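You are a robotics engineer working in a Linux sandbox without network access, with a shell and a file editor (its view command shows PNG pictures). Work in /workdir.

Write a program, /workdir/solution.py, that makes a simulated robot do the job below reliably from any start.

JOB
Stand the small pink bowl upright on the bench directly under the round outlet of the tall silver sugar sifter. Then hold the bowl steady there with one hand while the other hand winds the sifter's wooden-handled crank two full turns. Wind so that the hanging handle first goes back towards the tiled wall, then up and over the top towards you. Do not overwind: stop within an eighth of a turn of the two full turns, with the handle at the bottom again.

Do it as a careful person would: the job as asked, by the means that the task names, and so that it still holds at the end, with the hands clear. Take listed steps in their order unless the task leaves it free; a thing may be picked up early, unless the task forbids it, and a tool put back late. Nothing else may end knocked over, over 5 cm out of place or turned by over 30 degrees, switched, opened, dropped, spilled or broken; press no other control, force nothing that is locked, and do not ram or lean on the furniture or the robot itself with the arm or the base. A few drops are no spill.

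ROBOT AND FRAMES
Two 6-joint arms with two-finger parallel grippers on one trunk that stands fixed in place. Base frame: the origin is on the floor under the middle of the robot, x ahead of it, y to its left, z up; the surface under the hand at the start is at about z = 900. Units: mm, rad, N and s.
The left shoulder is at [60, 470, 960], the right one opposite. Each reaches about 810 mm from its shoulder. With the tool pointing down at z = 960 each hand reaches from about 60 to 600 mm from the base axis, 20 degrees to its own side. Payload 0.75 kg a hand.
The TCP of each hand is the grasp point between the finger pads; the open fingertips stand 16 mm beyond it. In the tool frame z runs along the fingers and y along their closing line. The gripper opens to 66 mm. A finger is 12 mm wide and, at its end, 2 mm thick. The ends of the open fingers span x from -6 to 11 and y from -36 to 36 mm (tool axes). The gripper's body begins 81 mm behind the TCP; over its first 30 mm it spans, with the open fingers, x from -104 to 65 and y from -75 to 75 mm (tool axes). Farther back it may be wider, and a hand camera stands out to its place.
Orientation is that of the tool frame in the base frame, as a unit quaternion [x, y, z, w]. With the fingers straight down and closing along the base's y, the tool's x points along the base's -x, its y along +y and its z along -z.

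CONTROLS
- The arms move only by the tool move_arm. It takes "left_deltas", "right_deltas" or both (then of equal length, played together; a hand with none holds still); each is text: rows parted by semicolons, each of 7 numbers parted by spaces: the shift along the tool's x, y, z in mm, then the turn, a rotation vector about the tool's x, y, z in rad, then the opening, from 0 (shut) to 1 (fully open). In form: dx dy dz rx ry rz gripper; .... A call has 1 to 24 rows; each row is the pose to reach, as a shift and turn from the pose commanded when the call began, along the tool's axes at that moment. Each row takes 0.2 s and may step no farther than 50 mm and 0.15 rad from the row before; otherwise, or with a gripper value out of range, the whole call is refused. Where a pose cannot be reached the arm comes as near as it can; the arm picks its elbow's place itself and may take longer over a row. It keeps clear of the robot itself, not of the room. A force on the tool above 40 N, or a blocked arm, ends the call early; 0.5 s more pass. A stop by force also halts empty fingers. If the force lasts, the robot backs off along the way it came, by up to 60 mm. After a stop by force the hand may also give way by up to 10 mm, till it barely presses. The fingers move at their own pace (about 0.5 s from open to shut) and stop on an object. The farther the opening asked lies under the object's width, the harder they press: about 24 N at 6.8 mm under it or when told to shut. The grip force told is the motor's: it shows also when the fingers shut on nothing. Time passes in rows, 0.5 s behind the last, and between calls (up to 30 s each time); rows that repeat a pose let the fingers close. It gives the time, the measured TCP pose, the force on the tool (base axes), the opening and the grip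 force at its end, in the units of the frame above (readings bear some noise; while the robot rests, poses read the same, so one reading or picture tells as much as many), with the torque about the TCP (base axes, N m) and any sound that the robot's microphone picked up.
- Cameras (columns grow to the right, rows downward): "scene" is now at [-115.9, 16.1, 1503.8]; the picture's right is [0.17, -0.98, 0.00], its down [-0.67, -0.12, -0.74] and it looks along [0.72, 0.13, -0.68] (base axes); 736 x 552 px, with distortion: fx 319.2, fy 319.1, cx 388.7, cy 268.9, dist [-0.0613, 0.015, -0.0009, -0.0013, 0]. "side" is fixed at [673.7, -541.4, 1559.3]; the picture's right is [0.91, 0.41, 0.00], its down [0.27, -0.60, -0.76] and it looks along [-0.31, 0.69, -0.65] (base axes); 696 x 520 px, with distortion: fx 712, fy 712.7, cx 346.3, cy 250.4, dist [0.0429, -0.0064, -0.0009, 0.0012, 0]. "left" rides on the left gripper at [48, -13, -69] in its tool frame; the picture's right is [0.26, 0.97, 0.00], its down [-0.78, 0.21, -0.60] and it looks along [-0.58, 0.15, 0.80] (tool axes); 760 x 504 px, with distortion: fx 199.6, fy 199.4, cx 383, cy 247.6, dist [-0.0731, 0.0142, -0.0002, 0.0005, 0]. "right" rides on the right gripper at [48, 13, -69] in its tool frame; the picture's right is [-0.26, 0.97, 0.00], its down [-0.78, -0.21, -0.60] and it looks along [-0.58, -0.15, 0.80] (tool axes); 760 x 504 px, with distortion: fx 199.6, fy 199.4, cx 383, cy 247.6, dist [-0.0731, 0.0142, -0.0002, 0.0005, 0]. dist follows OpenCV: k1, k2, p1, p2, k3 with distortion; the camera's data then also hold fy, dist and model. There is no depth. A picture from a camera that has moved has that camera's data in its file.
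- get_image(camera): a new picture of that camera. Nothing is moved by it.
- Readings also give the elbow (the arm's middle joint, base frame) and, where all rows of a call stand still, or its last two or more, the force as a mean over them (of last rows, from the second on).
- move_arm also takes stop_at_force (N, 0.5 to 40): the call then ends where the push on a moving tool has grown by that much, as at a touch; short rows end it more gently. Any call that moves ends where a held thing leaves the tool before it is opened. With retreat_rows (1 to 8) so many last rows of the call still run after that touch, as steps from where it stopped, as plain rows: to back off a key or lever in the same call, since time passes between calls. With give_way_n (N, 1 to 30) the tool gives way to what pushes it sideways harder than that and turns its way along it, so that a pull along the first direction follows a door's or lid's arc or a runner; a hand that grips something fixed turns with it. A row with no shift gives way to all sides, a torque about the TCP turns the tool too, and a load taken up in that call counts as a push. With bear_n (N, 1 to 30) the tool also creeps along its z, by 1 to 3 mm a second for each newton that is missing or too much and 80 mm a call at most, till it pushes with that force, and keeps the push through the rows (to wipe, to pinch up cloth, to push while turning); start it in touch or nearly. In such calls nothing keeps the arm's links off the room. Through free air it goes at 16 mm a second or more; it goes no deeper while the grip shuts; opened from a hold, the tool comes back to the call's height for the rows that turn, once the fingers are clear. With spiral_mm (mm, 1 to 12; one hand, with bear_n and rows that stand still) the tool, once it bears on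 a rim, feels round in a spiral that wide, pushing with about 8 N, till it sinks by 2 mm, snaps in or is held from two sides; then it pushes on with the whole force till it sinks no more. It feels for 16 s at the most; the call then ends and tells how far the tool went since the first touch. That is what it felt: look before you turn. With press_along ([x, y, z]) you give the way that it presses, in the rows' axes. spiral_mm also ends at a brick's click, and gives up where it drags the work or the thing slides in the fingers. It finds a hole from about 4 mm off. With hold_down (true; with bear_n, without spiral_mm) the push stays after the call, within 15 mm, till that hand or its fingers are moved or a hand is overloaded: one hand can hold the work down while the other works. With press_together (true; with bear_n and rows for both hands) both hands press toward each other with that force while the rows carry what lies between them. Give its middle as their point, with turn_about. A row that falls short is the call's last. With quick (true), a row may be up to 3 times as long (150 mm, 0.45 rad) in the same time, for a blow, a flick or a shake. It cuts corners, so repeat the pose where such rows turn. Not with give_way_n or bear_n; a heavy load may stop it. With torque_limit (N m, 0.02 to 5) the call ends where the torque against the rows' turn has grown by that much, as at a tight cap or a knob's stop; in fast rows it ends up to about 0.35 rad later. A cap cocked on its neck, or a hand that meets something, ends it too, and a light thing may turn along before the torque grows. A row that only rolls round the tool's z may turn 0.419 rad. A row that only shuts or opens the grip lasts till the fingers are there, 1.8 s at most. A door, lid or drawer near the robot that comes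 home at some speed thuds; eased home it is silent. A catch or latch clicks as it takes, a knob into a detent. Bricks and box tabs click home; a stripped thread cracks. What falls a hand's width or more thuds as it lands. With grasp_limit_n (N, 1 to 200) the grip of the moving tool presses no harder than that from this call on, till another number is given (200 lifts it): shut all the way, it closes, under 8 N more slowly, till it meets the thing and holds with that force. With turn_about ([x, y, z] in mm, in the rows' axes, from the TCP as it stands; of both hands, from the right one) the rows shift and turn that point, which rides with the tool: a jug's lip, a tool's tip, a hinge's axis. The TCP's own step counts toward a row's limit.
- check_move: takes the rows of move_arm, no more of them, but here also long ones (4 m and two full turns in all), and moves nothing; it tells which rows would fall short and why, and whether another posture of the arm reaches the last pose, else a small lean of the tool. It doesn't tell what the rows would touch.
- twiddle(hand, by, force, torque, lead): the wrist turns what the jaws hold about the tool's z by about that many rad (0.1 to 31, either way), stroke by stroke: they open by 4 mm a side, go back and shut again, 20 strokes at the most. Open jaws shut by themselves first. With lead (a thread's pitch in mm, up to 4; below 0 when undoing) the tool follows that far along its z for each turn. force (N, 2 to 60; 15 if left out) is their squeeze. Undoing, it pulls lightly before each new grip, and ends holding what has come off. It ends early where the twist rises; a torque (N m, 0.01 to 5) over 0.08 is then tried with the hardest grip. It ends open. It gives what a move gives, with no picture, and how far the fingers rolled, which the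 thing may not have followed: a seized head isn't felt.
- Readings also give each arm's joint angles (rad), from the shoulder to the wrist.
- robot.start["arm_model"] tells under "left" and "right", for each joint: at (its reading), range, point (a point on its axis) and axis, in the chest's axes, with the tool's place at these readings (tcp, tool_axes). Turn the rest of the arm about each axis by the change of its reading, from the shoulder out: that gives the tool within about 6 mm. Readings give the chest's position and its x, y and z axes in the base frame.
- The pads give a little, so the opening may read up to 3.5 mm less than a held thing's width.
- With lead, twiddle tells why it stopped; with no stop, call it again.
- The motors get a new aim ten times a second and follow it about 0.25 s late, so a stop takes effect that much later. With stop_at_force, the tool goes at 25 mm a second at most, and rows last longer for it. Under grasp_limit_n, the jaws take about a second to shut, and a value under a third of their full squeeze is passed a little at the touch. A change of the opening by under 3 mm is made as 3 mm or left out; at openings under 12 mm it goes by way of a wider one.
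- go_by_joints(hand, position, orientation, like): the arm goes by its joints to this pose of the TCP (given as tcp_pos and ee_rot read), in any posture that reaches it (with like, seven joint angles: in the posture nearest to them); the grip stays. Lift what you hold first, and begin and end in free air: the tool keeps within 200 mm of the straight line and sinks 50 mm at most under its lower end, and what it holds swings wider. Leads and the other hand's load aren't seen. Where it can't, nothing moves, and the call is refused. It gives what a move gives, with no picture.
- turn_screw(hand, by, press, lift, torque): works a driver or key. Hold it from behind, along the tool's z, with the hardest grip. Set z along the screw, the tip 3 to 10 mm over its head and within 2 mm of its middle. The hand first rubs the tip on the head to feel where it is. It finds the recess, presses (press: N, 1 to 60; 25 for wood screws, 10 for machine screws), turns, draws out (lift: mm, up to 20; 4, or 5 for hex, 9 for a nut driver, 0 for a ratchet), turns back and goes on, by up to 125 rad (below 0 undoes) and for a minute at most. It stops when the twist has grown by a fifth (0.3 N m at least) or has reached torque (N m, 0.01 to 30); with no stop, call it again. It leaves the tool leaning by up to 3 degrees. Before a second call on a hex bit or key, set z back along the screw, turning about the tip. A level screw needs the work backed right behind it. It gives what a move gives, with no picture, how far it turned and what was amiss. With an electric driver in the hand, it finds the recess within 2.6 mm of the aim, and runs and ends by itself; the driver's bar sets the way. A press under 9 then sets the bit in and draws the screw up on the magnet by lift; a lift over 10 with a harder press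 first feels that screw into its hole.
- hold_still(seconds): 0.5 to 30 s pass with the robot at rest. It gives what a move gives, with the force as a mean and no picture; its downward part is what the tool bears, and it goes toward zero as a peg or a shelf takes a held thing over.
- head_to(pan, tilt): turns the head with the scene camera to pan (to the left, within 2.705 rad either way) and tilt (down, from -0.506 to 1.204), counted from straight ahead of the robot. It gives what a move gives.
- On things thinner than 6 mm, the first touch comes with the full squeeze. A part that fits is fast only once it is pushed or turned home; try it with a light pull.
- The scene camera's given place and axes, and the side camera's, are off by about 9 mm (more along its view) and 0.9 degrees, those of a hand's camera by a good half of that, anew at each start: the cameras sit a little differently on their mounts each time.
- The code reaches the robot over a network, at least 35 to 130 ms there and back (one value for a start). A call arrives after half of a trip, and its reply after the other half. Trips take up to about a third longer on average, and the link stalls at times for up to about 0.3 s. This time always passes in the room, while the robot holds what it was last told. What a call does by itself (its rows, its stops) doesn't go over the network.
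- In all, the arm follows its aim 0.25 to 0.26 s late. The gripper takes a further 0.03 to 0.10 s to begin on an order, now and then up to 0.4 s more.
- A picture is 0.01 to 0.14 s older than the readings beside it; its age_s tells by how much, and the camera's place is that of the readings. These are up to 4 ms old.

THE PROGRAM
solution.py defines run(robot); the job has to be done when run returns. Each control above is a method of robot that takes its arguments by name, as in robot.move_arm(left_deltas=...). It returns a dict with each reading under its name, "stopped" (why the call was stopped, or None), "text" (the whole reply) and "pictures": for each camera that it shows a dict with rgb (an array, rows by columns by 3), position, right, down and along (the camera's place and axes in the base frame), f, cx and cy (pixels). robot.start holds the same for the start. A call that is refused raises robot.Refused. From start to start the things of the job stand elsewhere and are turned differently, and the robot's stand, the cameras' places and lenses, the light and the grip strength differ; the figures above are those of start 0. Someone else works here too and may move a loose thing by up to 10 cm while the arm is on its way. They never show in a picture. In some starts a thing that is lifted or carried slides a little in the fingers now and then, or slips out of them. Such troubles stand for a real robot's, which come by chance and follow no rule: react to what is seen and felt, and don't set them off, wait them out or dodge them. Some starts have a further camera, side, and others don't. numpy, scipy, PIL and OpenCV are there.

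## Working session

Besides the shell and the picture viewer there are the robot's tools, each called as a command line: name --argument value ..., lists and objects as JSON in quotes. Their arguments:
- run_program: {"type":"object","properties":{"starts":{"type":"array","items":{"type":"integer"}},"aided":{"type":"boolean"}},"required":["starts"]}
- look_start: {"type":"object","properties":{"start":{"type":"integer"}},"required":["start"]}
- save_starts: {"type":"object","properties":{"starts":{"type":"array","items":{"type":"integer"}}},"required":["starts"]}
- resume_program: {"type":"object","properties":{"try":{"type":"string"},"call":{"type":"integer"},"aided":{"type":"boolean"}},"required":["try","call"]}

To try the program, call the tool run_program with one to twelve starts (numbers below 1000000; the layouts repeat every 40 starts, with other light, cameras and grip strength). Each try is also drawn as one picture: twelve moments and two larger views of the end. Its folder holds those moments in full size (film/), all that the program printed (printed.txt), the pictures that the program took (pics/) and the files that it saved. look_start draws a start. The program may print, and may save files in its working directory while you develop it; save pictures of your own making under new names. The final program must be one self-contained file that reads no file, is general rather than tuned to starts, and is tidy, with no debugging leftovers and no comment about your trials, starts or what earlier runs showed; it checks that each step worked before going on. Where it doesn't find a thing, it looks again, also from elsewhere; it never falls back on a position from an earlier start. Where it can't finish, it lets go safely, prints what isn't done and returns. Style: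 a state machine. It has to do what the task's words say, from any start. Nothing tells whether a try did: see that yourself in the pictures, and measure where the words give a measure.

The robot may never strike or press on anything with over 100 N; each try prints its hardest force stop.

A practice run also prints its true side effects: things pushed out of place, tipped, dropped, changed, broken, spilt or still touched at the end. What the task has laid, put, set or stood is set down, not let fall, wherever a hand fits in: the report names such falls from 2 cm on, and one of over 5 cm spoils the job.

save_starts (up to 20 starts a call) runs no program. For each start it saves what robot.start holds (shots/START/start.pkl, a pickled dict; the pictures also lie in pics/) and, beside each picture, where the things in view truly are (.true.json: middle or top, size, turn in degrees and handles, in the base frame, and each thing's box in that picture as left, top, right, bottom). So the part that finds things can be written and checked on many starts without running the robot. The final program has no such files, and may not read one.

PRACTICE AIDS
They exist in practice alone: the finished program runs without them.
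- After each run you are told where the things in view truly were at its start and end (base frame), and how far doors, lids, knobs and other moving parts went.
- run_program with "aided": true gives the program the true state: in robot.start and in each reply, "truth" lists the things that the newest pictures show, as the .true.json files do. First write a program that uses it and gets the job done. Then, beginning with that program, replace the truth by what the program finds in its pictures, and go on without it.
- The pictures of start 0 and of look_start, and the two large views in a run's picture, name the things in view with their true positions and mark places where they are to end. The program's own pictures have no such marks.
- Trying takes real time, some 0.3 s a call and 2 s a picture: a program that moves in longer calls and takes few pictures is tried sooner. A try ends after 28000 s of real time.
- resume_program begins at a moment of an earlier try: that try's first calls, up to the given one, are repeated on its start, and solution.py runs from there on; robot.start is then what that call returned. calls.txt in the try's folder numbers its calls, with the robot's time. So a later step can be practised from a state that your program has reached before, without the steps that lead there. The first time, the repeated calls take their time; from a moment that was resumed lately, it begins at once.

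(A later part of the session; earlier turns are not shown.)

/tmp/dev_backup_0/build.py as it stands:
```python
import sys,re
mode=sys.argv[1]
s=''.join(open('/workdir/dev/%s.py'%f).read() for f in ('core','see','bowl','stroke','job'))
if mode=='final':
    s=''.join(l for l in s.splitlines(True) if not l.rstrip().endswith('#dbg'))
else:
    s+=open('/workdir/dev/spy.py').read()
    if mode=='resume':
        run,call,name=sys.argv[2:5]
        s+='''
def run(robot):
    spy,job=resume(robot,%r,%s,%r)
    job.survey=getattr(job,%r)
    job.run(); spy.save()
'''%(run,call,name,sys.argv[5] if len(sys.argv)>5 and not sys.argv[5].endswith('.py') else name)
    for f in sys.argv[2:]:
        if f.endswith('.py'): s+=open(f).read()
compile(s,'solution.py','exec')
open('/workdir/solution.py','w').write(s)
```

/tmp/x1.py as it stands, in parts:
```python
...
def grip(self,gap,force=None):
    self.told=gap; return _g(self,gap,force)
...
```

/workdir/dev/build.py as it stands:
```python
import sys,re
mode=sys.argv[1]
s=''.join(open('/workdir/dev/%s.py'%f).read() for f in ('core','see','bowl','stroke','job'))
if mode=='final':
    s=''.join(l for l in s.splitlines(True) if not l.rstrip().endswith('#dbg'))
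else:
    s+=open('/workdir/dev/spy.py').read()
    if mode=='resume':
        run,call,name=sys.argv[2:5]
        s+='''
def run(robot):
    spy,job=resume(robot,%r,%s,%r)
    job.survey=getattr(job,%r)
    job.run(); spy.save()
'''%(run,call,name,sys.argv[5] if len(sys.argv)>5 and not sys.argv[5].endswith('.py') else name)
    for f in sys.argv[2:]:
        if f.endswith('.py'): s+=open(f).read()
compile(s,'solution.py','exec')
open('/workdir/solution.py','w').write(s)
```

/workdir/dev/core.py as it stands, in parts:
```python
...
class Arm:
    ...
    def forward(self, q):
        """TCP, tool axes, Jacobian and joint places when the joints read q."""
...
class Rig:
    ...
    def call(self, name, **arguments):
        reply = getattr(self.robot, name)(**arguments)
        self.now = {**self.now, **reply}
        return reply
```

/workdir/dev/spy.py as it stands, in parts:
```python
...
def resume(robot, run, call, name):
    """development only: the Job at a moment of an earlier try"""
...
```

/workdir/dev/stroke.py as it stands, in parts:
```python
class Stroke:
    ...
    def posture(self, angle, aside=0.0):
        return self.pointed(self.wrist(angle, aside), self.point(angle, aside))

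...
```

```bash
cd /workdir && cat runs/020_start8/printed.txt | cut -c1-170 | head -230
```

```text
== find_crank  call 61 t=96
  62 r z [-1.  2. -1.] [ 0.1 -0.9 -0.4] clear 0.50 n 188 spot [-8. -5. -3.] angle 4 score 0.23 (true 0.0)
     go 0.9s [ 523.  926.  285.  435. 1100. 1857.] [-3. 25. 24. -0. -2. -3.] [10.8, 4.8, 2.5]
  65 r z [ 3. 10. -6.] [ 0.6 -1.1 -0.5] clear 0.49 n 497 spot [-10.  -5.  -5.] angle 3 score 0.45 (true 0.0)
== take_handle  call 65 t=100
     go 3.2s [ 539.  984.  294.  429. 1044. 1843.] [ -3. -14.  41.   4. -16.  -5.] [2.3, 0.4, 5.7]
     go 0.9s [ 555.  996.  294.  422.  988. 1829.] [-3. 15. 32.  4. -9.  2.] [10.9, 4.6, 2.8]
  68 r z [ 3.  2. -1.] [ 0.2 -0.2  0.3] clear 0.54 n 411 spot [-10.  -2.  -6.] angle 3 score 0.48 (true 0.0)
     go 2.4s [ 598. 1005.  294.  424.  852. 1771.] [-1. 16. -3. -5. 14.  7.] [-14.2, -9.8, -1.0]
     go 1.0s [ 642. 1034.  294.  415.  707. 1703.] [ -1.  25. -23. -10.  28.  18.] [-7.6, -3.8, 3.6]
     go 0.9s [ 622. 1054.  289.  364.  564. 1620.] [19. 25. 18. 15. 19. -0.] [-18.5, -6.4, -2.2]
     go 1.1s [ 637. 1066.  288.  242.  424. 1610.] [11. 23. 31.  6. 12.  1.] [1.6, 2.5, -1.9]
  74 r z [ 6.  1. -4.] [ 0.4  0.6 -0. ] clear 0.50 n 479 spot [-9. -1. -6.] angle 25 score 0.44 (true 22.6)
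       phase 35 lag 10 open 31 gap 32.2 | handle y -111 side -5.5 depth 1.5 | f [ 2.  2. -2.] q [ 65. 109.  32.  25.  44. 161.]
     go 2.2s [ 626. 1079.  288.  114.  274. 1618.] [16. 38. 12. 19. 31. -5.] [-20.0, -7.0, -5.5]
     go 1.0s [ 621. 1084.  288.   57.  153. 1585.] [ 6. 42. -4. 11. 35. -5.] [-16.7, -6.1, -3.7]
  77 r z [ 7.  1. -1.] [-0.  -0.3  0.2] clear 0.58 n 599 spot [-8.  2. -7.] angle 60 score 0.56 (true 60.3)
       phase 66 lag 6 open 31 gap 31.9 | handle y -124 side -3.7 depth -8.2 | f [-17.  -6.  -4.] q [ 63. 113.  28.   7.  19. 158.]
     go 2.6s [ 618. 1086.  288.   45.   85. 1547.] [  3.  40.  30. -29.  -5.  34.] [19.7, 12.0, -2.6]
     go 0.9s [ 617. 1088.  288.   39.   22. 1509.] [  1.  38.  -4. -22.  25.  29.] [-17.5, -7.1, -3.5]
  80 r z [ 6.  1. -1.] [ 0.1 -0.2  0.2] clear 0.60 n 553 spot [-6.  3. -8.] angle 81 score 0.55 (true 80.7)
       phase 82 lag 1 open 31 gap 31.6 | handle y -128 side -4.9 depth -14.1 | f [-18.  -7.  -4.] q [ 62. 113.  28.   2.   5. 154.]
     go 2.5s [ 618. 1094.  288.   40.  -38. 1466.] [-0. 32. 21.  5. 10. -2.] [11.9, 1.4, -1.2]
     go 0.9s [ 625. 1094.  288.   40.  -93. 1427.] [ -7.  35. -12.  -2.  28.   4.] [-16.1, -3.4, -0.9]
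  83 r z [ 4.  2. -0.] [-0.  -0.7  0.9] clear 0.62 n 497 spot [-4.  4. -9.] angle 98 score 0.56 (true 97.6)
       phase 98 lag -1 open 31 gap 31.6 | handle y -127 side -5.0 depth -17.1 | f [-16.  -3.  -1.] q [ 62. 113.  28.   4.  -6. 143.]
     go 2.4s [ 629. 1045.  278.   37. -144. 1392.] [ -9.  81. -11.  19.  25. -22.] [0.7, -1.1, -10.2]
     go 0.9s [ 633. 1044.  278.   33. -198. 1358.] [-6. 71. 26. 12.  8. -9.] [28.9, 13.4, -8.7]
  86 r z [3. 1. 1.] [ 0.  -0.5  0.5] clear 0.64 n 473 spot [-2.  3. -9.] angle 116 score 0.53 (true 115.6)
       phase 113 lag -3 open 31 gap 31.1 | handle y -124 side -5.0 depth -18.5 | f [29. 13. -9.] q [ 63. 112.  30.   4. -19. 135.]
     go 2.3s [ 635. 1044.  279.   25. -249. 1330.] [-5. 70.  4. -6. 20.  9.] [-2.6, -0.2, -9.5]
     go 1.0s [ 640. 1098.  288.   10. -307. 1305.] [-3. 16.  9.  2.  3.  7.] [4.5, 4.2, 2.8]
  89 r z [2. 1. 0.] [-0.  -0.5  0.4] clear 0.62 n 443 spot [ -1.   2. -10.] angle 140 score 0.50 (true 139.0)
       phase 129 lag -11 open 31 gap 31.1 | handle y -127 side -1.6 depth -9.4 | f [4. 4. 3.] q [ 64. 111.  30.   1. -30. 131.]
     go 2.2s [ 640. 1111.  288.  -16. -367. 1289.] [ -5.  29. -24.   2.  30.   4.] [-8.5, -9.5, 2.5]
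     go 0.9s [ 643. 1116.  288.  -57. -435. 1284.] [-6. 32. -9.  6. 21.  4.] [5.4, 3.9, 1.7]
  92 r z [3. 2. 1.] [-0.2 -0.4  0.7] clear 0.62 n 404 spot [ -0.   2. -10.] angle 141 score 0.48 (true 140.5)
       phase 145 lag 4 open 31 gap 31.4 | handle y -122 side -4.8 depth -15.6 | f [5. 4. 2.] q [ 64. 115.  28.  -5. -41. 129.]
     go 2.2s [ 643. 1119.  289. -117. -501. 1296.] [-2. 29. 23. -3. 11.  4.] [-18.9, -15.1, -6.2]
     go 1.0s [ 632. 1128.  289. -191. -577. 1314.] [  5.  48. -22.   4.  38.   2.] [-6.0, -4.9, 0.9]
  95 r z [-0.  2.  1.] [ 0.5 -0.1 -0.4] clear 0.58 n 376 spot [  1.   2. -10.] angle 152 score 0.46 (true 152.1)
       phase 161 lag 8 open 31 gap 31.6 | handle y -113 side -4.7 depth -20.5 | f [-6. -5.  1.] q [ 64. 118.  27. -19. -54. 132.]
     go 2.2s [ 621. 1139.  290. -322. -733. 1320.] [ 2. 37. 14.  3. 23.  1.] [-4.7, -4.1, -4.1]
     go 1.1s [ 621. 1158.  312. -368. -895. 1242.] [-3. 18. -7. -2. 19.  8.] [-10.9, -9.5, 3.5]
  98 r z [-1.  0.  2.] [-0.5 -0.   0.8] clear 0.48 n 344 spot [  1.   3. -11.] angle 189 score 0.34 (true 189.7)
       phase 192 lag 3 open 31 gap 31.4 | handle y -131 side -6.6 depth 2.7 | f [-11. -10.   4.] q [ 62. 118.  30. -37. -88. 125.]
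== leave_handle  call 98 t=137
     go 0.9s [ 611. 1171.  316. -363. -884. 1242.] [ 5.  5. -9. -0.  4. -1.] [-1.0, -0.3, 5.8]
     go 1.1s [ 586. 1160.  336. -371. -970. 1224.] [ 2. 16. 22. -1.  1.  5.] [10.7, 8.1, 0.7]
     go 1.0s [  530.  1160.   378.  -371. -1148.  1183.] [ 2. 16.  6. -8.  7.  4.] [8.7, 6.1, 3.0]
== find_crank  call 103 t=143
  104 r z [-1. -1.  7.] [-0.  -0.5 -0.9] clear 0.69 n 205 spot [  1.   2. -10.] angle 188 score 0.51 (true 189.8)
     go 2.4s [ 524. 1101.  280. -357. -824. 1354.] [  0.  60. -11. -11.   5.   9.] [-2.4, -0.7, -5.9]
     go 1.2s [ 557. 1042.  285. -164. -534. 1340.] [ -4.  63. -35. -14.  17.  11.] [-2.8, -2.9, -3.7]
     go 1.2s [ 571.  972.  285.   18. -245. 1293.] [ -2.  53.  13.  10.  -1. -12.] [2.2, -0.4, -7.8]
     go 1.2s [ 572.  900.  285.   34.   46. 1405.] [ -3.  49.  15. -78. -13.  77.] [11.3, 17.3, -0.2]
     go 1.1s [ 572.  833.  285.  134.  336. 1452.] [ 0. 50. 19.  4. -6. -7.] [9.8, 4.2, -4.9]
     go 1.2s [ 538.  780.  285.  388.  627. 1408.] [ 3. 56. -4. -9.  3.  7.] [1.5, 1.7, -5.5]
     go 1.2s [ 538.  734.  285.  432.  917. 1628.] [  1.  39.  29.  -3. -20.  -8.] [17.6, 9.6, 3.0]
== take_handle  call 111 t=153
     go 1.0s [ 565.  801.  295.  430.  803. 1555.] [-5. 14.  5.  5.  9. -0.] [4.5, 1.6, 4.0]
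  113 r z [ 4.  2. -2.] [0.4 0.  0.5] clear 0.45 n 792 spot [ 1.  2. -9.] angle 190 score 0.42 (true 189.8)
     go 2.8s [ 627.  829.  294.  414.  661. 1479.] [ -4.  26. -23.  -9.  30.  20.] [-11.1, -6.9, -1.0]
     go 1.1s [ 693.  869.  294.  291.  480. 1456.] [-4. 18. -4.  6. 19.  1.] [-12.5, -7.8, -1.2]
     go 1.1s [ 684.  814.  290.  412.  671. 1515.] [ -3.  29.  21.  -4. -23. -12.] [16.9, 10.1, 2.4]
     go 1.0s [ 694.  797.  289.  436.  814. 1664.] [ -8.  32.   2. -10.  -4.  -2.] [-3.7, -3.5, -0.2]
  119 r z [2. 2. 0.] [-0.3  0.5  0.6] clear 0.42 n 585 spot [ 1.  2. -7.] angle 221 score 0.43 (true 219.8)
       phase -137 lag 2 open 0 gap 23.2 | handle y -87 side -2.8 depth -17.7 | f [-4. -4. -0.] q [ 69.  83.  29.  43.  81. 166.]
     go 0.9s [ 699.  839.  298.  442.  924. 1797.] [ -6.   9. -14.  -6.   5.   2.] [-5.7, -5.7, 0.8]
     go 1.0s [ 704.  854.  299.  443. 1004. 1897.] [ -8.  -2.  20.  -5. -16.  -9.] [-7.5, -7.9, -1.7]
  123 r z [-1.  1.  3.] [0.1 1.3 0. ] clear 0.38 n 707 spot [ 2.  1. -5.] angle 261 score 0.36 (true 259.0)
       phase -104 lag -5 open 31 gap 31.4 | handle y -93 side -0.8 depth -5.9 | f [-8. -8. -2.] q [ 70.  85.  32.  44.  99. 189.]
     go 0.9s [ 700.  879.  300.  446. 1048. 1955.] [ -9.   8.  19.  -4. -23.  -9.] [9.5, 7.6, 3.5]
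     go 0.9s [ 681.  914.  300.  440. 1050. 1969.] [  7. -20.  33.   5. -27. -12.] [0.1, 3.6, 6.7]
  127 r z [-2. -0.  1.] [ 0.   0.5 -0.4] clear 0.37 n 666 spot [ 1.  1. -4.] angle 290 score 0.35 (true 288.2)
       phase -71 lag -1 open 0 gap 23.5 | handle y -94 side -1.1 depth -7.5 | f [0. 4. 7.] q [ 69.  89.  33.  44. 102. 196.]
     go 2.4s [ 657.  947.  297.  433.  998. 1949.] [24. -6. 24. 10. -1. -3.] [-1.8, 4.0, 5.6]
     go 1.0s [ 641.  977.  293.  434.  922. 1889.] [27. 21. -5.  6. 20.  6.] [-19.0, -6.8, -0.8]
  130 r z [-0.  1. -3.] [-0.4  0.2  0. ] clear 0.42 n 591 spot [ 1.  1. -4.] angle 321 score 0.40 (true 320.1)
       phase -38 lag 1 open 0 gap 23.2 | handle y -101 side -0.8 depth 2.8 | f [-19.  -7.  -1.] q [ 67. 100.  29.  44.  94. 190.]
     go 2.4s [ 631. 1010.  291.  435.  817. 1796.] [ 27.  34. -17.   0.  35.  14.] [-12.8, -1.5, 0.3]
     go 1.6s [ 620. 1036.  290.  429.  703. 1693.] [ 26.  16.  45.  16. -19.  -9.] [9.8, 11.9, 0.9]
  133 r z [ 2. -1. -3.] [ 0.3 -0.2  0.2] clear 0.46 n 507 spot [ 1.  1. -4.] angle 350 score 0.39 (true 351.3)
       phase -5 lag 5 open 0 gap 21.6 | handle y -108 side -1.3 depth 10.8 | f [10. 12.  1.] q [ 65. 105.  34.  44.  68. 168.]
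     go 1.0s [ 614. 1055.  289.  381.  569. 1607.] [20. 39. -5.  1. 31.  9.] [-17.6, -4.8, -3.5]
     go 1.0s [ 628. 1071.  288.  252.  423. 1599.] [13. 37. 12. -1. 24.  8.] [-16.0, -5.4, -5.2]
  137 r z [ 2.  0. -1.] [ 0.2 -0.4  0.7] clear 0.56 n 438 spot [ 1.  1. -4.] angle 375 score 0.44 (true 376.4)
       phase 28 lag 13 open 31 gap 32.8 | handle y -123 side -7.8 depth 13.9 | f [-16.  -5.  -5.] q [ 64. 111.  30.  25.  45. 161.]
     go 2.4s [ 620. 1083.  288.  125.  276. 1608.] [12. 43.  9.  1. 28.  1.] [-20.2, -6.3, -7.1]
     go 0.9s [ 613. 1091.  288.   65.  149. 1575.] [  3.  49.   2.  14.  36. -11.] [-20.4, -4.8, -6.3]
  140 r z [ 0.  0. -0.] [-0.  -0.5  0. ] clear 0.55 n 561 spot [ 2.  1. -4.] angle 408 score 0.51 (true 408.7)
       phase 61 lag 12 open 31 gap 32.8 | handle y -139 side -6.5 depth 5.7 | f [-20.  -5.  -6.] q [ 62. 114.  29.   8.  18. 156.]
     go 2.4s [ 614. 1085.  288.   53.   94. 1547.] [ -1.  60.  14.  40.  11. -44.] [19.6, 2.7, -5.0]
     go 0.9s [ 613. 1086.  288.   46.   34. 1512.] [ -0.  61.  17. -41.  32.  36.] [-16.5, -10.0, -11.6]
  143 r z [ 0. -2. -1.] [ 0.  -0.4 -0.2] clear 0.56 n 545 spot [ 2.  1. -4.] angle 416 score 0.51 (true 415.8)
       phase 77 lag 21 open 31 gap 33.6 | handle y -141 side -7.0 depth 3.9 | f [-16. -10. -12.] q [ 61. 115.  30.   0.   7. 155.]
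     go 2.4s [ 616. 1073.  288.   44.  -23. 1473.] [ -5.  84.  17. -27.  28.  23.] [-6.8, -1.8, -15.5]
     go 1.1s [ 617. 1019.  278.   43.  -76. 1436.] [-10. 140.  27.  37.  43. -57.] [23.2, 6.0, -27.4]
  146 r z [-2. -1. -0.] [ 0.3 -0.4 -0.3] clear 0.57 n 528 spot [ 2.  1. -4.] angle 422 score 0.51 (true 421.2)
       phase 93 lag 31 open 31 gap 35.3 | handle y -142 side -8.5 depth 2.4 | f [ 23.   6. -27.] q [ 61. 116.  30.   8.  -3. 138.]
   STOP call 147 stopped (right hand): the force on the tool passed its limit at 40 N (the readings are from after the stop); the commanded pose is now the measured on
     go 3.2s [ 629. 1017.  278.   44. -128. 1400.] [-25. 142.  33.  14.  30. -14.] [14.0, 3.9, 1.5]
  148 r z [-0.  0. -0.] [-0.2 -0.3  0.1] clear 0.59 n 484 spot [ 1.  1. -4.] angle 423 score 0.53 (true 423.2)
       phase 75 lag 12 open 31 gap 32.2 | handle y -148 side -17.4 depth 5.8 | f [14.  4.  2.] q [ 60. 116.  31.   6. -10. 139.]
== leave_handle  call 148 t=198
     go 0.9s [ 611. 1091.  304.   58. -102. 1386.] [-4. 64. 14. -9.  4. 10.] [1.0, 1.0, -9.1]
     go 1.2s [ 604. 1009.  280.   71.  187. 1555.] [ -2.  71. -13.   8.  12. -12.] [1.4, 0.8, -6.2]
     go 1.1s [ 545.  955.  285.  222.  410. 1514.] [  1.  71. -34. -11.  21.  10.] [-1.4, 1.4, -5.5]
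== find_crank  call 153 t=205
  154 r z [ 1.  2. -2.] [ 0.5 -0.6  0.5] clear 0.58 n 525 spot [ 1.  1. -4.] angle 423 score 0.51 (true 423.0)
== take_handle  call 154 t=205
     go 2.4s [ 564. 1020.  294.  241.  423. 1525.] [ -4.  10.   6.   5.   3. -10.] [-8.5, -3.7, 1.0]
  156 r z [-0.  0. -0.] [ 0.3 -0.6  0.5] clear 0.57 n 555 spot [ 1.  1. -4.] angle 423 score 0.51 (true 423.0)
     go 2.4s [ 598. 1082.  294.  133.  285. 1567.] [-1. 19. -6. -4. 15. 11.] [-1.8, -1.5, 3.4]
     go 1.1s [ 628. 1120.  294.   66.  138. 1560.] [ -3.  13.   1. -10.  12.  20.] [-13.0, -5.8, 1.9]
     go 1.6s [ 617. 1104.  288.   55.   74. 1532.] [  4.  41.  16. -10.   8.   6.] [5.7, 1.2, -3.2]
     go 0.9s [ 616. 1106.  288.   49.   13. 1496.] [ -0.  41.  17. -14.   8.  21.] [10.1, 3.3, -2.3]
  162 r z [-0. -1.  0.] [0.2 0.2 0.1] clear 0.57 n 569 spot [ 1.  1. -4.] angle 425 score 0.54 (true 425.5)
       phase 79 lag 14 open 31 gap 31.1 | handle y -132 side -5.1 depth -6.2 | f [10.  3. -2.] q [ 62. 115.  30.   4.   2. 152.]
     go 2.4s [ 617. 1044.  278.   49.  -42. 1459.] [ -3. 101.   1. -18.  23.  18.] [29.5, 6.2, -12.5]
     go 0.9s [ 618. 1042.  278.   49.  -93. 1423.] [ -4. 103.  12.   9.  14.  -9.] [35.0, 4.0, -13.0]
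  165 r z [-0. -1.  1.] [-0.2 -0.2  0.4] clear 0.59 n 527 spot [ 1.  1. -4.] angle 446 score 0.52 (true 446.4)
       phase 95 lag 10 open 31 gap 30.8 | handle y -130 side -5.9 depth -15.7 | f [ 35.   4. -13.] q [ 61. 114.  29.   6.  -8. 141.]
   STOP call 166 stopped (right hand): the force on the tool passed its limit at 40 N (the readings are from after the stop); the commanded pose is now the measured on
     go 3.5s [ 628. 1038.  278.   48. -136. 1391.] [-12. 105.  33.  -6.  -5.   9.] [11.6, 5.3, 0.6]
  167 r z [ 1. -0. -1.] [-0.1 -0.2  0.4] clear 0.63 n 477 spot [ 1.  0. -4.] angle 452 score 0.56 (true 451.7)
       phase 91 lag -2 open 31 gap 30.5 | handle y -126 side -1.8 depth -19.8 | f [12.  5.  1.] q [ 62. 114.  31.   4. -14. 140.]
== leave_handle  call 167 t=222
     go 0.8s [ 620. 1097.  304.   42. -145. 1400.] [-2. 46.  3.  3.  5. -2.] [10.4, 4.0, -3.2]
     go 1.1s [ 601. 1023.  280.   57.  108. 1511.] [  3.  57.   3.  23.  -2. -27.] [19.4, 1.8, -5.6]
     go 1.1s [ 549.  963.  285.  170.  344. 1513.] [ 3. 53. 10. -2. -7. -3.] [14.8, 5.4, -4.1]
== find_crank  call 172 t=229
  173 r z [ 1.  1. -2.] [ 0.4 -0.   0.3] clear 0.63 n 498 spot [ 2.  0. -4.] angle 452 score 0.58 (true 451.7)
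== take_handle  call 173 t=229
     go 2.4s [ 572. 1026.  294.  125.  268. 1527.] [-3.  7.  4.  2. 16. -0.] [-7.2, -3.7, 3.5]
  175 r z [ 0.  1. -1.] [ 0.4 -0.3  0. ] clear 0.61 n 532 spot [ 2.  0. -4.] angle 452 score 0.58 (true 451.7)
     go 2.4s [ 597. 1072.  294.   67.  131. 1520.] [ -5.  -2.  22.  52.  -4. -49.] [3.9, -1.5, 5.3]
     go 1.1s [ 620. 1124.  294.   50.  -67. 1436.] [-4. -3. 27. -5.  2.  9.] [6.3, 0.1, 3.6]
     go 0.9s [ 623. 1055.  278.   50. -131. 1398.] [ -5.  97.  13.  34.  12. -35.] [34.9, 3.3, -12.4]
     go 1.4s [ 626. 1052.  278.   49. -178. 1365.] [ -5. 100.  -0.  -5.  28.  16.] [8.1, 5.0, -14.1]
  181 r z [1. 1. 1.] [-0.3 -0.4  0.5] clear 0.67 n 475 spot [ 2.  0. -4.] angle 460 score 0.56 (true 459.0)
       phase 109 lag 9 open 31 gap 30.5 | handle y -124 side -4.6 depth -21.5 | f [  8.   5. -14.] q [ 62. 115.  28.   4. -15. 138.]
     go 2.4s [ 630. 1050.  279.   43. -229. 1333.] [ -5. 100.   7.  -3.  20.   6.] [9.8, 5.0, -15.5]
   STOP call 183 stopped (right hand): the force on the tool passed its limit at 40 N (the readings are from after the stop); the commanded pose is now the measured on
     go 1.1s [ 635. 1050.  279.   34. -285. 1303.] [ -8. 102.  23.   4.  23.   6.] [-11.4, -6.1, -2.4]
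  184 r z [2. 0. 1.] [-0.2 -0.1  0.5] clear 0.68 n 469 spot [ 2. -0. -4.] angle 469 score 0.57 (true 468.3)
       phase 112 lag 3 open 31 gap 30.0 | handle y -119 side -3.8 depth -25.7 | f [-11.  -6.  -2.] q [ 63. 115.  30.   4. -26. 131.]
== leave_handle  call 184 t=243
     go 0.8s [ 627. 1117.  295.   38. -266. 1309.] [  0.  35.  14. -12.   1.  12.] [-8.9, -4.4, -3.4]
     go 1.0s [ 599. 1156.  280.   11. -348. 1315.] [  1.  -2.  27. -11.   1.  13.] [-2.9, -0.6, 4.4]
     go 1.3s [ 534. 1170.  358. -165. -592. 1403.] [ 5.  6.  3. 10. 11. -7.] [-17.1, -9.7, 3.8]
== find_crank  call 189 t=250
  190 r z [ 1. -0. -0.] [-0.1  0.3  0.6] clear 0.73 n 162 spot [ 3. -0. -4.] angle 469 score 0.55 (true 468.3)
== take_handle  call 190 t=250
     go 2.0s [ 560. 1135.  325. -103. -513. 1372.] [-3. 41. 22.  0. -4. -0.] [-5.8, -4.4, -6.2]
  192 r z [ 1. -0.  1.] [-0.4  0.2  0.6] clear 0.74 n 195 spot [ 3. -0. -4.] angle 469 score 0.56 (true 468.3)
     go 1.8s [ 596. 1119.  280.   -7. -369. 1326.] [ -4.  52.  -8. -21.   4.  18.] [-3.9, -5.2, -4.0]
     go 1.1s [ 622. 1070.  284.   43. -157. 1370.] [-2. 57.  9. -3. -2. -2.] [6.3, 3.3, -6.6]
     go 0.9s [ 630. 1048.  279.   38. -227. 1338.] [-7. 69. 12.  7. 14.  1.] [14.6, 5.8, -9.0]
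     go 0.9s [ 635. 1048.  279.   29. -282. 1309.] [-7. 64. 14.  2. 11.  7.] [12.7, 6.7, -6.7]
  198 r z [1. 1. 0.] [-0.2 -0.2  0.3] clear 0.58 n 433 spot [ 3. -1. -4.] angle 495 score 0.46 (true 494.0)
       phase 126 lag -9 open 31 gap 30.8 | handle y -131 side -4.5 depth -10.3 | f [13.  7. -7.] q [ 63. 111.  29.   3. -27. 132.]
     go 2.2s [ 640. 1103.  288.   10. -343. 1286.] [-8. 21. -2. 13. 25. -8.] [-11.5, -10.5, 1.4]
     go 0.9s [ 645. 1108.  288.  -22. -410. 1273.] [-13.  42. -28.   1.  33.   6.] [-7.7, -9.4, 0.7]
  201 r z [2. 0. 0.] [-0.2 -0.2  0.2] clear 0.57 n 388 spot [ 3. -1. -4.] angle 502 score 0.46 (true 500.7)
       phase 142 lag 1 open 31 gap 30.5 | handle y -130 side -4.0 depth -10.3 | f [-8. -9.  1.] q [ 63. 115.  26.  -2. -38. 128.]
     go 2.1s [ 649. 1115.  289.  -72. -481. 1274.] [-3. 30. 13. 16. 20. -7.] [-2.9, -4.6, -1.5]
     go 1.0s [ 641. 1124.  289. -144. -560. 1290.] [ 0. 21. 23.  6.  3. -2.] [7.5, 5.7, 1.7]
  204 r z [-2.  1.  1.] [-0.1  0.6 -0.4] clear 0.59 n 352 spot [ 4. -1. -4.] angle 515 score 0.47 (true 515.4)
       phase 159 lag 4 open 31 gap 30.5 | handle y -118 side -5.5 depth -14.9 | f [8. 6. 2.] q [ 64. 114.  31. -14. -56. 129.]
     go 2.1s [ 633. 1131.  289. -226. -641. 1310.] [ 1. 24. 16.  8. 18. -6.] [-1.6, -2.0, 0.1]
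     go 0.9s [ 628. 1142.  290. -297. -725. 1314.] [-3. 19. 28. 11.  4. -3.] [9.6, 7.4, 1.1]
  207 r z [-2.  1. -0.] [ 0.3 -0.1 -0.3] clear 0.54 n 374 spot [ 3. -1. -4.] angle 530 score 0.42 (true 530.3)
       phase 175 lag 5 open 31 gap 30.2 | handle y -120 side -4.8 depth -11.7 | f [10.  7.  1.] q [ 62. 116.  32. -29. -72. 131.]
     go 2.2s [ 625. 1152.  290. -338. -812. 1287.] [-4. 19. 24. -1. 13.  3.] [-14.9, -13.4, -1.6]
     go 0.9s [ 626. 1158.  315. -356. -901. 1241.] [-3. 18. 34.  3. -5. -0.] [13.2, 9.0, -0.4]
  210 r z [ 1. -1.  0.] [ 0.3 -0.7  0.1] clear 0.45 n 363 spot [ 3. -1. -4.] angle 547 score 0.32 (true 546.8)
       phase 192 lag 5 open 31 gap 30.2 | handle y -115 side -3.8 depth -14.7 | f [13.  9. -0.] q [ 62. 118.  35. -35. -91. 124.]
== leave_handle  call 210 t=272
     go 0.9s [ 613. 1160.  319. -351. -890. 1241.] [ 3. 16. -1. -7.  2.  5.] [-9.6, -6.5, 1.7]
     go 1.0s [  588.  1149.   349.  -356. -1004.  1200.] [ 4. 27.  4. -2.  7.  6.] [5.3, 4.8, 0.9]
     go 1.0s [  532.  1149.   390.  -356. -1179.  1162.] [ 6. 27.  1.  0. 13.  2.] [-15.2, -8.1, -0.5]
== find_crank  call 215 t=278
  216 r z [-1. -1.  5.] [-0.7 -0.5 -0.6] clear 0.70 n 198 spot [ 3. -1. -4.] angle 545 score 0.53 (true 546.8)
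     go 2.3s [ 526. 1096.  280. -349. -848. 1339.] [  3.  45.  38.   3. -16. -13.] [6.7, 3.6, -6.5]
     go 1.2s [ 559. 1037.  285. -156. -556. 1325.] [ -2.  75. -20.  -8.   8.   7.] [2.6, -0.5, -7.6]
     go 1.1s [ 573.  966.  285.   28. -263. 1276.] [-2. 60.  3. -7. -4.  7.] [11.1, 5.3, -5.5]
     go 1.2s [ 574.  894.  285.   44.   30. 1388.] [ -2.  61.  10.   8.  -6. -11.] [6.5, 2.0, -6.5]
     go 1.2s [ 568.  826.  285.  149.  323. 1431.] [  3.  50. -14.   3.  10.  -2.] [-4.4, 1.4, -4.1]
     go 1.1s [ 539.  773.  285.  402.  616. 1390.] [  6.  35.  43.  -1. -26.  -6.] [16.7, 8.2, 0.9]
     go 1.2s [ 544.  727.  285.  442.  910. 1617.] [-1. 50.  6. -6. -1. -1.] [0.7, 0.7, -6.2]
== take_handle  call 223 t=287
     go 1.0s [ 555.  787.  295.  440.  825. 1561.] [ -2.  32. -42.  -7.  37.  19.] [-4.3, -2.5, 2.6]
     go 0.9s [ 565.  803.  295.  438.  751. 1505.] [-3. 17. -5. -2. 12.  6.] [1.8, 0.6, 2.8]
  226 r z [ 1.  2. -3.] [0.2 0.3 0.2] clear 0.46 n 793 spot [ 3. -1. -4.] angle 547 score 0.41 (true 546.8)
     go 2.6s [ 628.  842.  294.  409.  611. 1440.] [-5. 13.  1.  3. 19.  3.] [-13.6, -8.5, -3.2]
     go 1.1s [ 696.  883.  294.  260.  426. 1444.] [ -5.   7.  18.  16.   5. -11.] [1.6, -2.0, 3.5]
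     go 1.0s [ 686.  828.  290.  397.  608. 1464.] [ -4.  31.  17.  -6. -20.  -0.] [6.4, 4.2, 0.3]
     go 1.0s [ 685.  808.  289.  440.  747. 1583.] [ -6.  38.  -3.  -0. -12. -14.] [12.9, 8.4, 2.9]
  232 r z [-0. -0. -1.] [0.2 0.2 0.2] clear 0.35 n 589 spot [ 3. -1. -3.] angle 573 score 0.37 (true 572.4)
       phase -143 lag 5 open 0 gap 23.8 | handle y -90 side -1.2 depth -14.5 | f [13.  8.  3.] q [ 68.  85.  29.  44.  74. 157.]
     go 1.0s [ 697.  801.  289.  448.  863. 1721.] [ -8.  30. -11.  -1.  -4.  -4.] [6.7, 3.0, 3.9]
     go 0.9s [ 703.  849.  299.  450.  952. 1832.] [  4.   1. -25.  -3.   3.   2.] [0.0, -0.4, 5.3]
  236 r z [-0. -0.  1.] [-0.2  0.8 -0.2] clear 0.35 n 594 spot [ 3. -1. -3.] angle 610 score 0.38 (true 608.9)
       phase -113 lag -3 open 31 gap 31.1 | handle y -69 side -2.0 depth -28.1 | f [ 0. -0.  5.] q [ 71.  85.  27.  45.  96. 183.]
     go 1.0s [ 694.  876.  299.  450. 1015. 1910.] [  4.  30. -42.  -7.   8.  10.] [-5.4, -1.4, 0.3]
     go 0.8s [ 684.  904.  300.  449. 1045. 1949.] [  7.  16. -31.  -6.   0.   9.] [0.9, 4.2, 4.9]
  240 r z [-3.  0.  3.] [ 0.1  0.8 -0.4] clear 0.36 n 668 spot [ 3. -1. -3.] angle 647 score 0.33 (true 645.0)
       phase -83 lag -10 open 0 gap 23.5 | handle y -90 side -1.2 depth -10.5 | f [1. 4. 5.] q [ 69.  92.  27.  44. 104. 196.]
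     go 2.4s [ 670.  928.  300.  444. 1040. 1960.] [  9.  11.  -9.  10. -10.   0.] [5.7, 8.0, 4.4]
     go 1.0s [ 648.  956.  297.  438.  986. 1935.] [24.  2. 17. 11. -2.  2.] [1.1, 6.1, 4.8]
  243 r z [-0. -1. -3.] [-0.4 -0.2 -0.3] clear 0.40 n 609 spot [ 3. -1. -3.] angle 671 score 0.40 (true 672.1)
       phase -54 lag -5 open 0 gap 23.5 | handle y -98 side -0.0 depth -4.0 | f [1. 6. 5.] q [ 67.  96.  31.  45.  98. 194.]
     go 2.5s [ 637.  980.  294.  436.  919. 1881.] [ 28.  32. -36.   4.  39.  14.] [-13.6, -2.6, 1.2]
     go 1.0s [ 628. 1009.  292.  438.  825. 1799.] [ 16.  57. -70. -10.  56.  13.] [-3.4, 0.7, 3.0]
  246 r z [ 5. -7.  1.] [ 0.3  0.2 -1.3] clear 0.39 n 581 spot [ 3. -1. -3.] angle 698 score 0.34 (true 696.5)
       phase -24 lag -2 open 0 gap 23.8 | handle y -105 side -2.4 depth 0.8 | f [-3.  1.  3.] q [ 64. 107.  22.  43.  88. 181.]
     go 2.6s [ 622. 1034.  290.  432.  722. 1711.] [ 26.  45. -25.   3.  18.  13.] [5.4, 8.8, 1.5]
     go 1.0s [ 616. 1054.  289.  405.  606. 1623.] [30. 33. -1.  7. 26.  4.] [-17.0, -2.1, 0.5]
  249 r z [-1.  3. -2.] [-0.1  0.1  0.6] clear 0.47 n 468 spot [ 3. -1. -3.] angle 720 score 0.39 (true 721.1)
       phase 6 lag 6 open 0 gap 23.2 | handle y -101 side -0.8 depth 2.7 | f [-17.  -2.   0.] q [ 65. 109.  29.  41.  63. 163.]
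== leave_handle  call 249 t=318
     go 0.8s [ 620. 1063.  294.  407.  618. 1623.] [ -4.  31. -34. -14.  26.  16.] [-10.5, -6.1, 1.9]
     go 1.0s [ 588.  989.  285.  440.  783. 1698.] [  2.  41.  33.   9. -26. -21.] [19.4, 11.9, -2.5]
     go 1.2s [ 512.  947.  285.  443. 1006. 1788.] [ 3. 53.  3. -1. -1. -6.] [0.5, 2.0, -6.3]
== find_crank  call 254 t=324
  255 r z [-1.  2. -2.] [ 0.3 -0.3  0.5] clear 0.55 n 476 spot [ 3. -1. -3.] angle 721 score 0.50 (true 721.3)
== let_go  call 255 t=324
     go 2.4s [ 501.  850.  285.  389.  875. 1788.] [ 3. 35. 40.  2. -9. -4.] [5.9, 2.9, -3.0]
     go 0.9s [ 497.  817.  370.  371.  835. 1788.] [ 4. 59. -7. -1. 11.  3.] [24.5, 13.3, 4.3]
```

```bash
cd /workdir && cat > /tmp/x2.py <<'EOF'

def run(robot):
    spy,job=resume(robot,'019_start8',61,'find_crank')
    arm=job.right; st=job.stroke
    def go(a):
        pose=arm.forward(a-arm.offsets)[:2]; t=job.rig.now['time_s']
        try: r=job.rig.call("go_by_joints", hand='right', position=pose[0].tolist(), orientation=Rotation.from_matrix(pose[1]).as_quat().tolist(), like=np.insert(a,2,0).tolist())
        except robot.Refused as e: print('REFUSED',e); return np.zeros(6)
        arm.sent=pose
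        return (arm.angles-a)*1000
    print(arm.forward(st.posture(60,0))[1])
    for bend in (0.0,0.05,0.1,0.13,0.16,0.2,0.25):
        out=[]
        for k in range(12):
            a=np.array([0.47,0.85+0.012*k,arm.straight+bend,0.3-0.03*k,0.9-0.15*k,1.7-0.03*k])
            out.append(go(a))
        out=np.array(out)
        print('bend',bend); print(np.round(out[:,[1,2,4]].T))
        arm.grip(31); print('  after grip',np.round((arm.angles-a)*1000)); arm.grip(50); print('  after grip',np.round((arm.angles-a)*1000))
    print(job.rig.now['text'])
EOF
python dev/build.py resume 019_start8 61 find_crank /tmp/x2.py
```

```text
(no output)
```

resume_program --try "019_start8" --call 61 --aided true

```text
start 8: the program ran to its end; ended at 210 s after 98 calls; force stops 0; side effects: pink bowl is still touched; picture: runs/021_start8/film.png
truly, at the start (base frame, mm): small bowl middle [380.0, 189.0, 928.0], turned 65.0 degrees; sugar sifter stand top [640.0, 120.0, 900.0], turned 180.0 degrees; sugar sifter crank middle [640.0, 35.0, 1033.0], turned to 0.0 degrees (shut 0.0, open 360.0); egg wash bowl middle [440.0, -100.0, 920.0], turned 180.0 degrees; plum pastry middle [419.0, 310.0, 915.0]; chilled pie in its tin middle [562.0, -100.0, 915.0], turned 180.0 degrees; poppy seed mill crank middle [640.0, 445.0, 1033.0], turned to 0.0 degrees (shut 0.0, open 360.0)
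truly, at the end (base frame, mm): small bowl middle [637.0, 119.0, 928.0], turned 96.0 degrees; sugar sifter crank middle [640.0, 35.0, 1033.0], turned to 0.0 degrees (shut 0.0, open 360.0); plum pastry middle [419.0, 310.0, 915.0]; chilled pie in its tin middle [562.0, -100.0, 915.0], turned 180.0 degrees; glazing brush middle [735.0, -110.0, 906.0], turned -90.0 degrees; poppy seed mill crank middle [640.0, 445.0, 1033.0], turned to 0.0 degrees (shut 0.0, open 360.0); egg wash bowl middle [440.0, -100.0, 920.0], turned 180.0 degrees; spice jar middle [888.0, -130.0, 1565.0], turned -95.0 degrees; dough ball middle [760.0, -280.0, 919.0]; small steel bowl middle [640.0, 530.0, 930.0], turned 180.0 degrees; spice jar middle [898.0, -270.0, 1565.0], turned -90.0 degrees; spice jar middle [903.0, 10.0, 1565.0], turned -99.0 degrees; dough ball middle [760.0, -400.0, 920.0]; rolling pin middle [580.0, -400.0, 928.0], turned -90.0 degrees; baking tray middle [790.0, -400.0, 908.0], turned -90.0 degrees
truly, parts that move: sugar sifter crank turns from 0 (shut) to 360 (open) degrees: 0 at the start, 0 to 0 on the way, 0 at the end; poppy seed mill crank turns from 0 (shut) to 360 (open) degrees: 0 at the start, 0 to 0 on the way, 0 at the end; nozzle drawer slides from 0 (shut) to 370 (open) mm: 0 at the start, 0 to 0 on the way, 0 at the end
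.   69.   67.   73.   59.   72.   75.   61.   60.]
 [  32.  -70.  -87.  -78.  -87.  -98. -117.  -87. -120. -124.  -75.  -96.]
 [  -8.   51.   54.   49.   54.   63.   73.   52.   80.   80.   47.   66.]]
  after grip [  3.  62. -96.   4.  57.   0.]
  after grip [ -2.  58. -70.   2.  38.   2.]
bend 0.1
[[ 42.  30.  20.  16.  11.  20.   7.  14.  17.   7.  11.   6.]
 [-13. -18.  -8.  20.   6. -12.  11.   2.   2.  20.   4.  16.]
 [ 18.  27.  21.   2.  16.  25.   2.   9.  12.  -2.  12.   6.]]
  after grip [ 1. 20.  1. -0.  6.  5.]
  after grip [ 1. 20.  4. -0.  5.  0.]
bend 0.13
[[ 44.  30.  18.   6.   8.  13.   5.  12.   5.  14.   9.  15.]
 [ 28. -12.  -3.  20.  13.   4.   9.  18.  18.  -0.  14.  -1.]
 [-20.  18.   9.   2.  12.  14.  10.   2.   3.  17.   3.  17.]]
  after grip [ 1. 15. -3. -1. 13.  5.]
  after grip [-1. 15. -3. -3.  5.  5.]
bend 0.16
[[17. 14.  9. 15. 15. 17.  8.  3. 10.  9. 14.  2.]
 [-3.  4. 12.  2. -2. -3.  7. 11. 18.  7. -0.  9.]
 [ 8. 11. -0. 18. 19. 21.  9.  9.  3. 10. 17.  8.]]
  after grip [-1. 16. -0. -0.  6.  2.]
  after grip [-2. 15.  7.  2.  3.  0.]
bend 0.2
[[ 7. 11. 13. 11.  6. 15.  8. 10.  7.  7. 13. 13.]
 [11.  9.  5.  4. 11. -2.  9.  5.  7. 18. -0. -0.]
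 [-3. 11. 18. 13.  9. 25. 10. 16. 12.  7. 12. 13.]]
  after grip [-1. 18. -3.  4. 12. -3.]
  after grip [-1. 18. -3.  4. 12. -3.]
bend 0.25
[[ 47.  35.  23.  11.   6.  13.  10.  12.  10.  11.  13.   8.]
 [ 18.   8.   8.   6.   6.  -1.   4.   4.   4.   6.   1.   8.]
 [-15.   7.  16.   9.   5.  23.  17.  12.  16.  10.  14.   8.]]
  after grip [-1. 15.  3.  6.  5. -3.]
  after grip [-1. 15.  8.  6.  5. -3.]
time_s: 209.6
left_tcp_pos: [635.2, 147.2, 962.8]
left_ee_rot: [0.896, -0.132, 0.412, 0.101]
left_force: [-16.2, 11.4, -1.4]
left_mean force: [-15.82, 11.25, -1.98]
left_ft_torque: [-0.12, -0.18, -0.08]
left_finger_gap: 3.4
left_gripper_force: 11.1
left_joint angles: [0.55, 0.604, 0.0, 1.246, -0.297, 0.438, -2.676]
left_elbow: [247.1, 356.1, 1173.1]
right_tcp_pos: [692.8, -145.2, 1261.1]
right_ee_rot: [0.141, 0.315, 0.743, 0.574]
right_force: [-3.7, -1.5, 1.3]
right_mean force: [-10.77, -5.71, -0.38]
right_ft_torque: [-0.07, 0.14, 0.01]
right_finger_gap: 50.1
right_gripper_force: 0.1
right_joint angles: [0.469, 0.997, 0.0, 0.454, -0.024, -0.745, 1.367]
right_elbow: [313.0, -340.9, 1073.0]
right joints allow a turn about the tool's z of: [1.571, -4.363]
chest position: [-0.1, 0.1, 960.1]
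chest axes: [[1.0, 0.0, 0.0], [0.0, 1.0, 0.0], [0.0, 0.0, 1.0]]
head pan, tilt: [0.08, 0.648]
```

```bash
cd /workdir && head -20 runs/021_start8/printed.txt
```

```text
[[-0.6  0.2  0.8]
 [ 0.8  0.   0.6]
 [ 0.1  1.  -0.2]]
bend 0.0
[[ 26.  72.  48.  53.  39.  32.  27.   1.  52.  58.  48.  56.]
 [ 34. -25. -23. -34. -30. -34. -39.   5. -41. -25. -42. -88.]
 [  4.  27.  11.  26.  33.  28.  31.   2.  36.  22.  36.  62.]]
  after grip [  1.  60. -51.   4.  34.   0.]
  after grip [ -1.  60. -41.  -8.  26.   7.]
bend 0.05
[[   3.   65.  100.   79.   69.   67.   73.   59.   72.   75.   61.   60.]
 [  32.  -70.  -87.  -78.  -87.  -98. -117.  -87. -120. -124.  -75.  -96.]
 [  -8.   51.   54.   49.   54.   63.   73.   52.   80.   80.   47.   66.]]
  after grip [  3.  62. -96.   4.  57.   0.]
  after grip [ -2.  58. -70.   2.  38.   2.]
bend 0.1
[[ 42.  30.  20.  16.  11.  20.   7.  14.  17.   7.  11.   6.]
 [-13. -18.  -8.  20.   6. -12.  11.   2.   2.  20.   4.  16.]
 [ 18.  27.  21.   2.  16.  25.   2.   9.  12.  -2.  12.   6.]]
  after grip [ 1. 20.  1. -0.  6.  5.]
```

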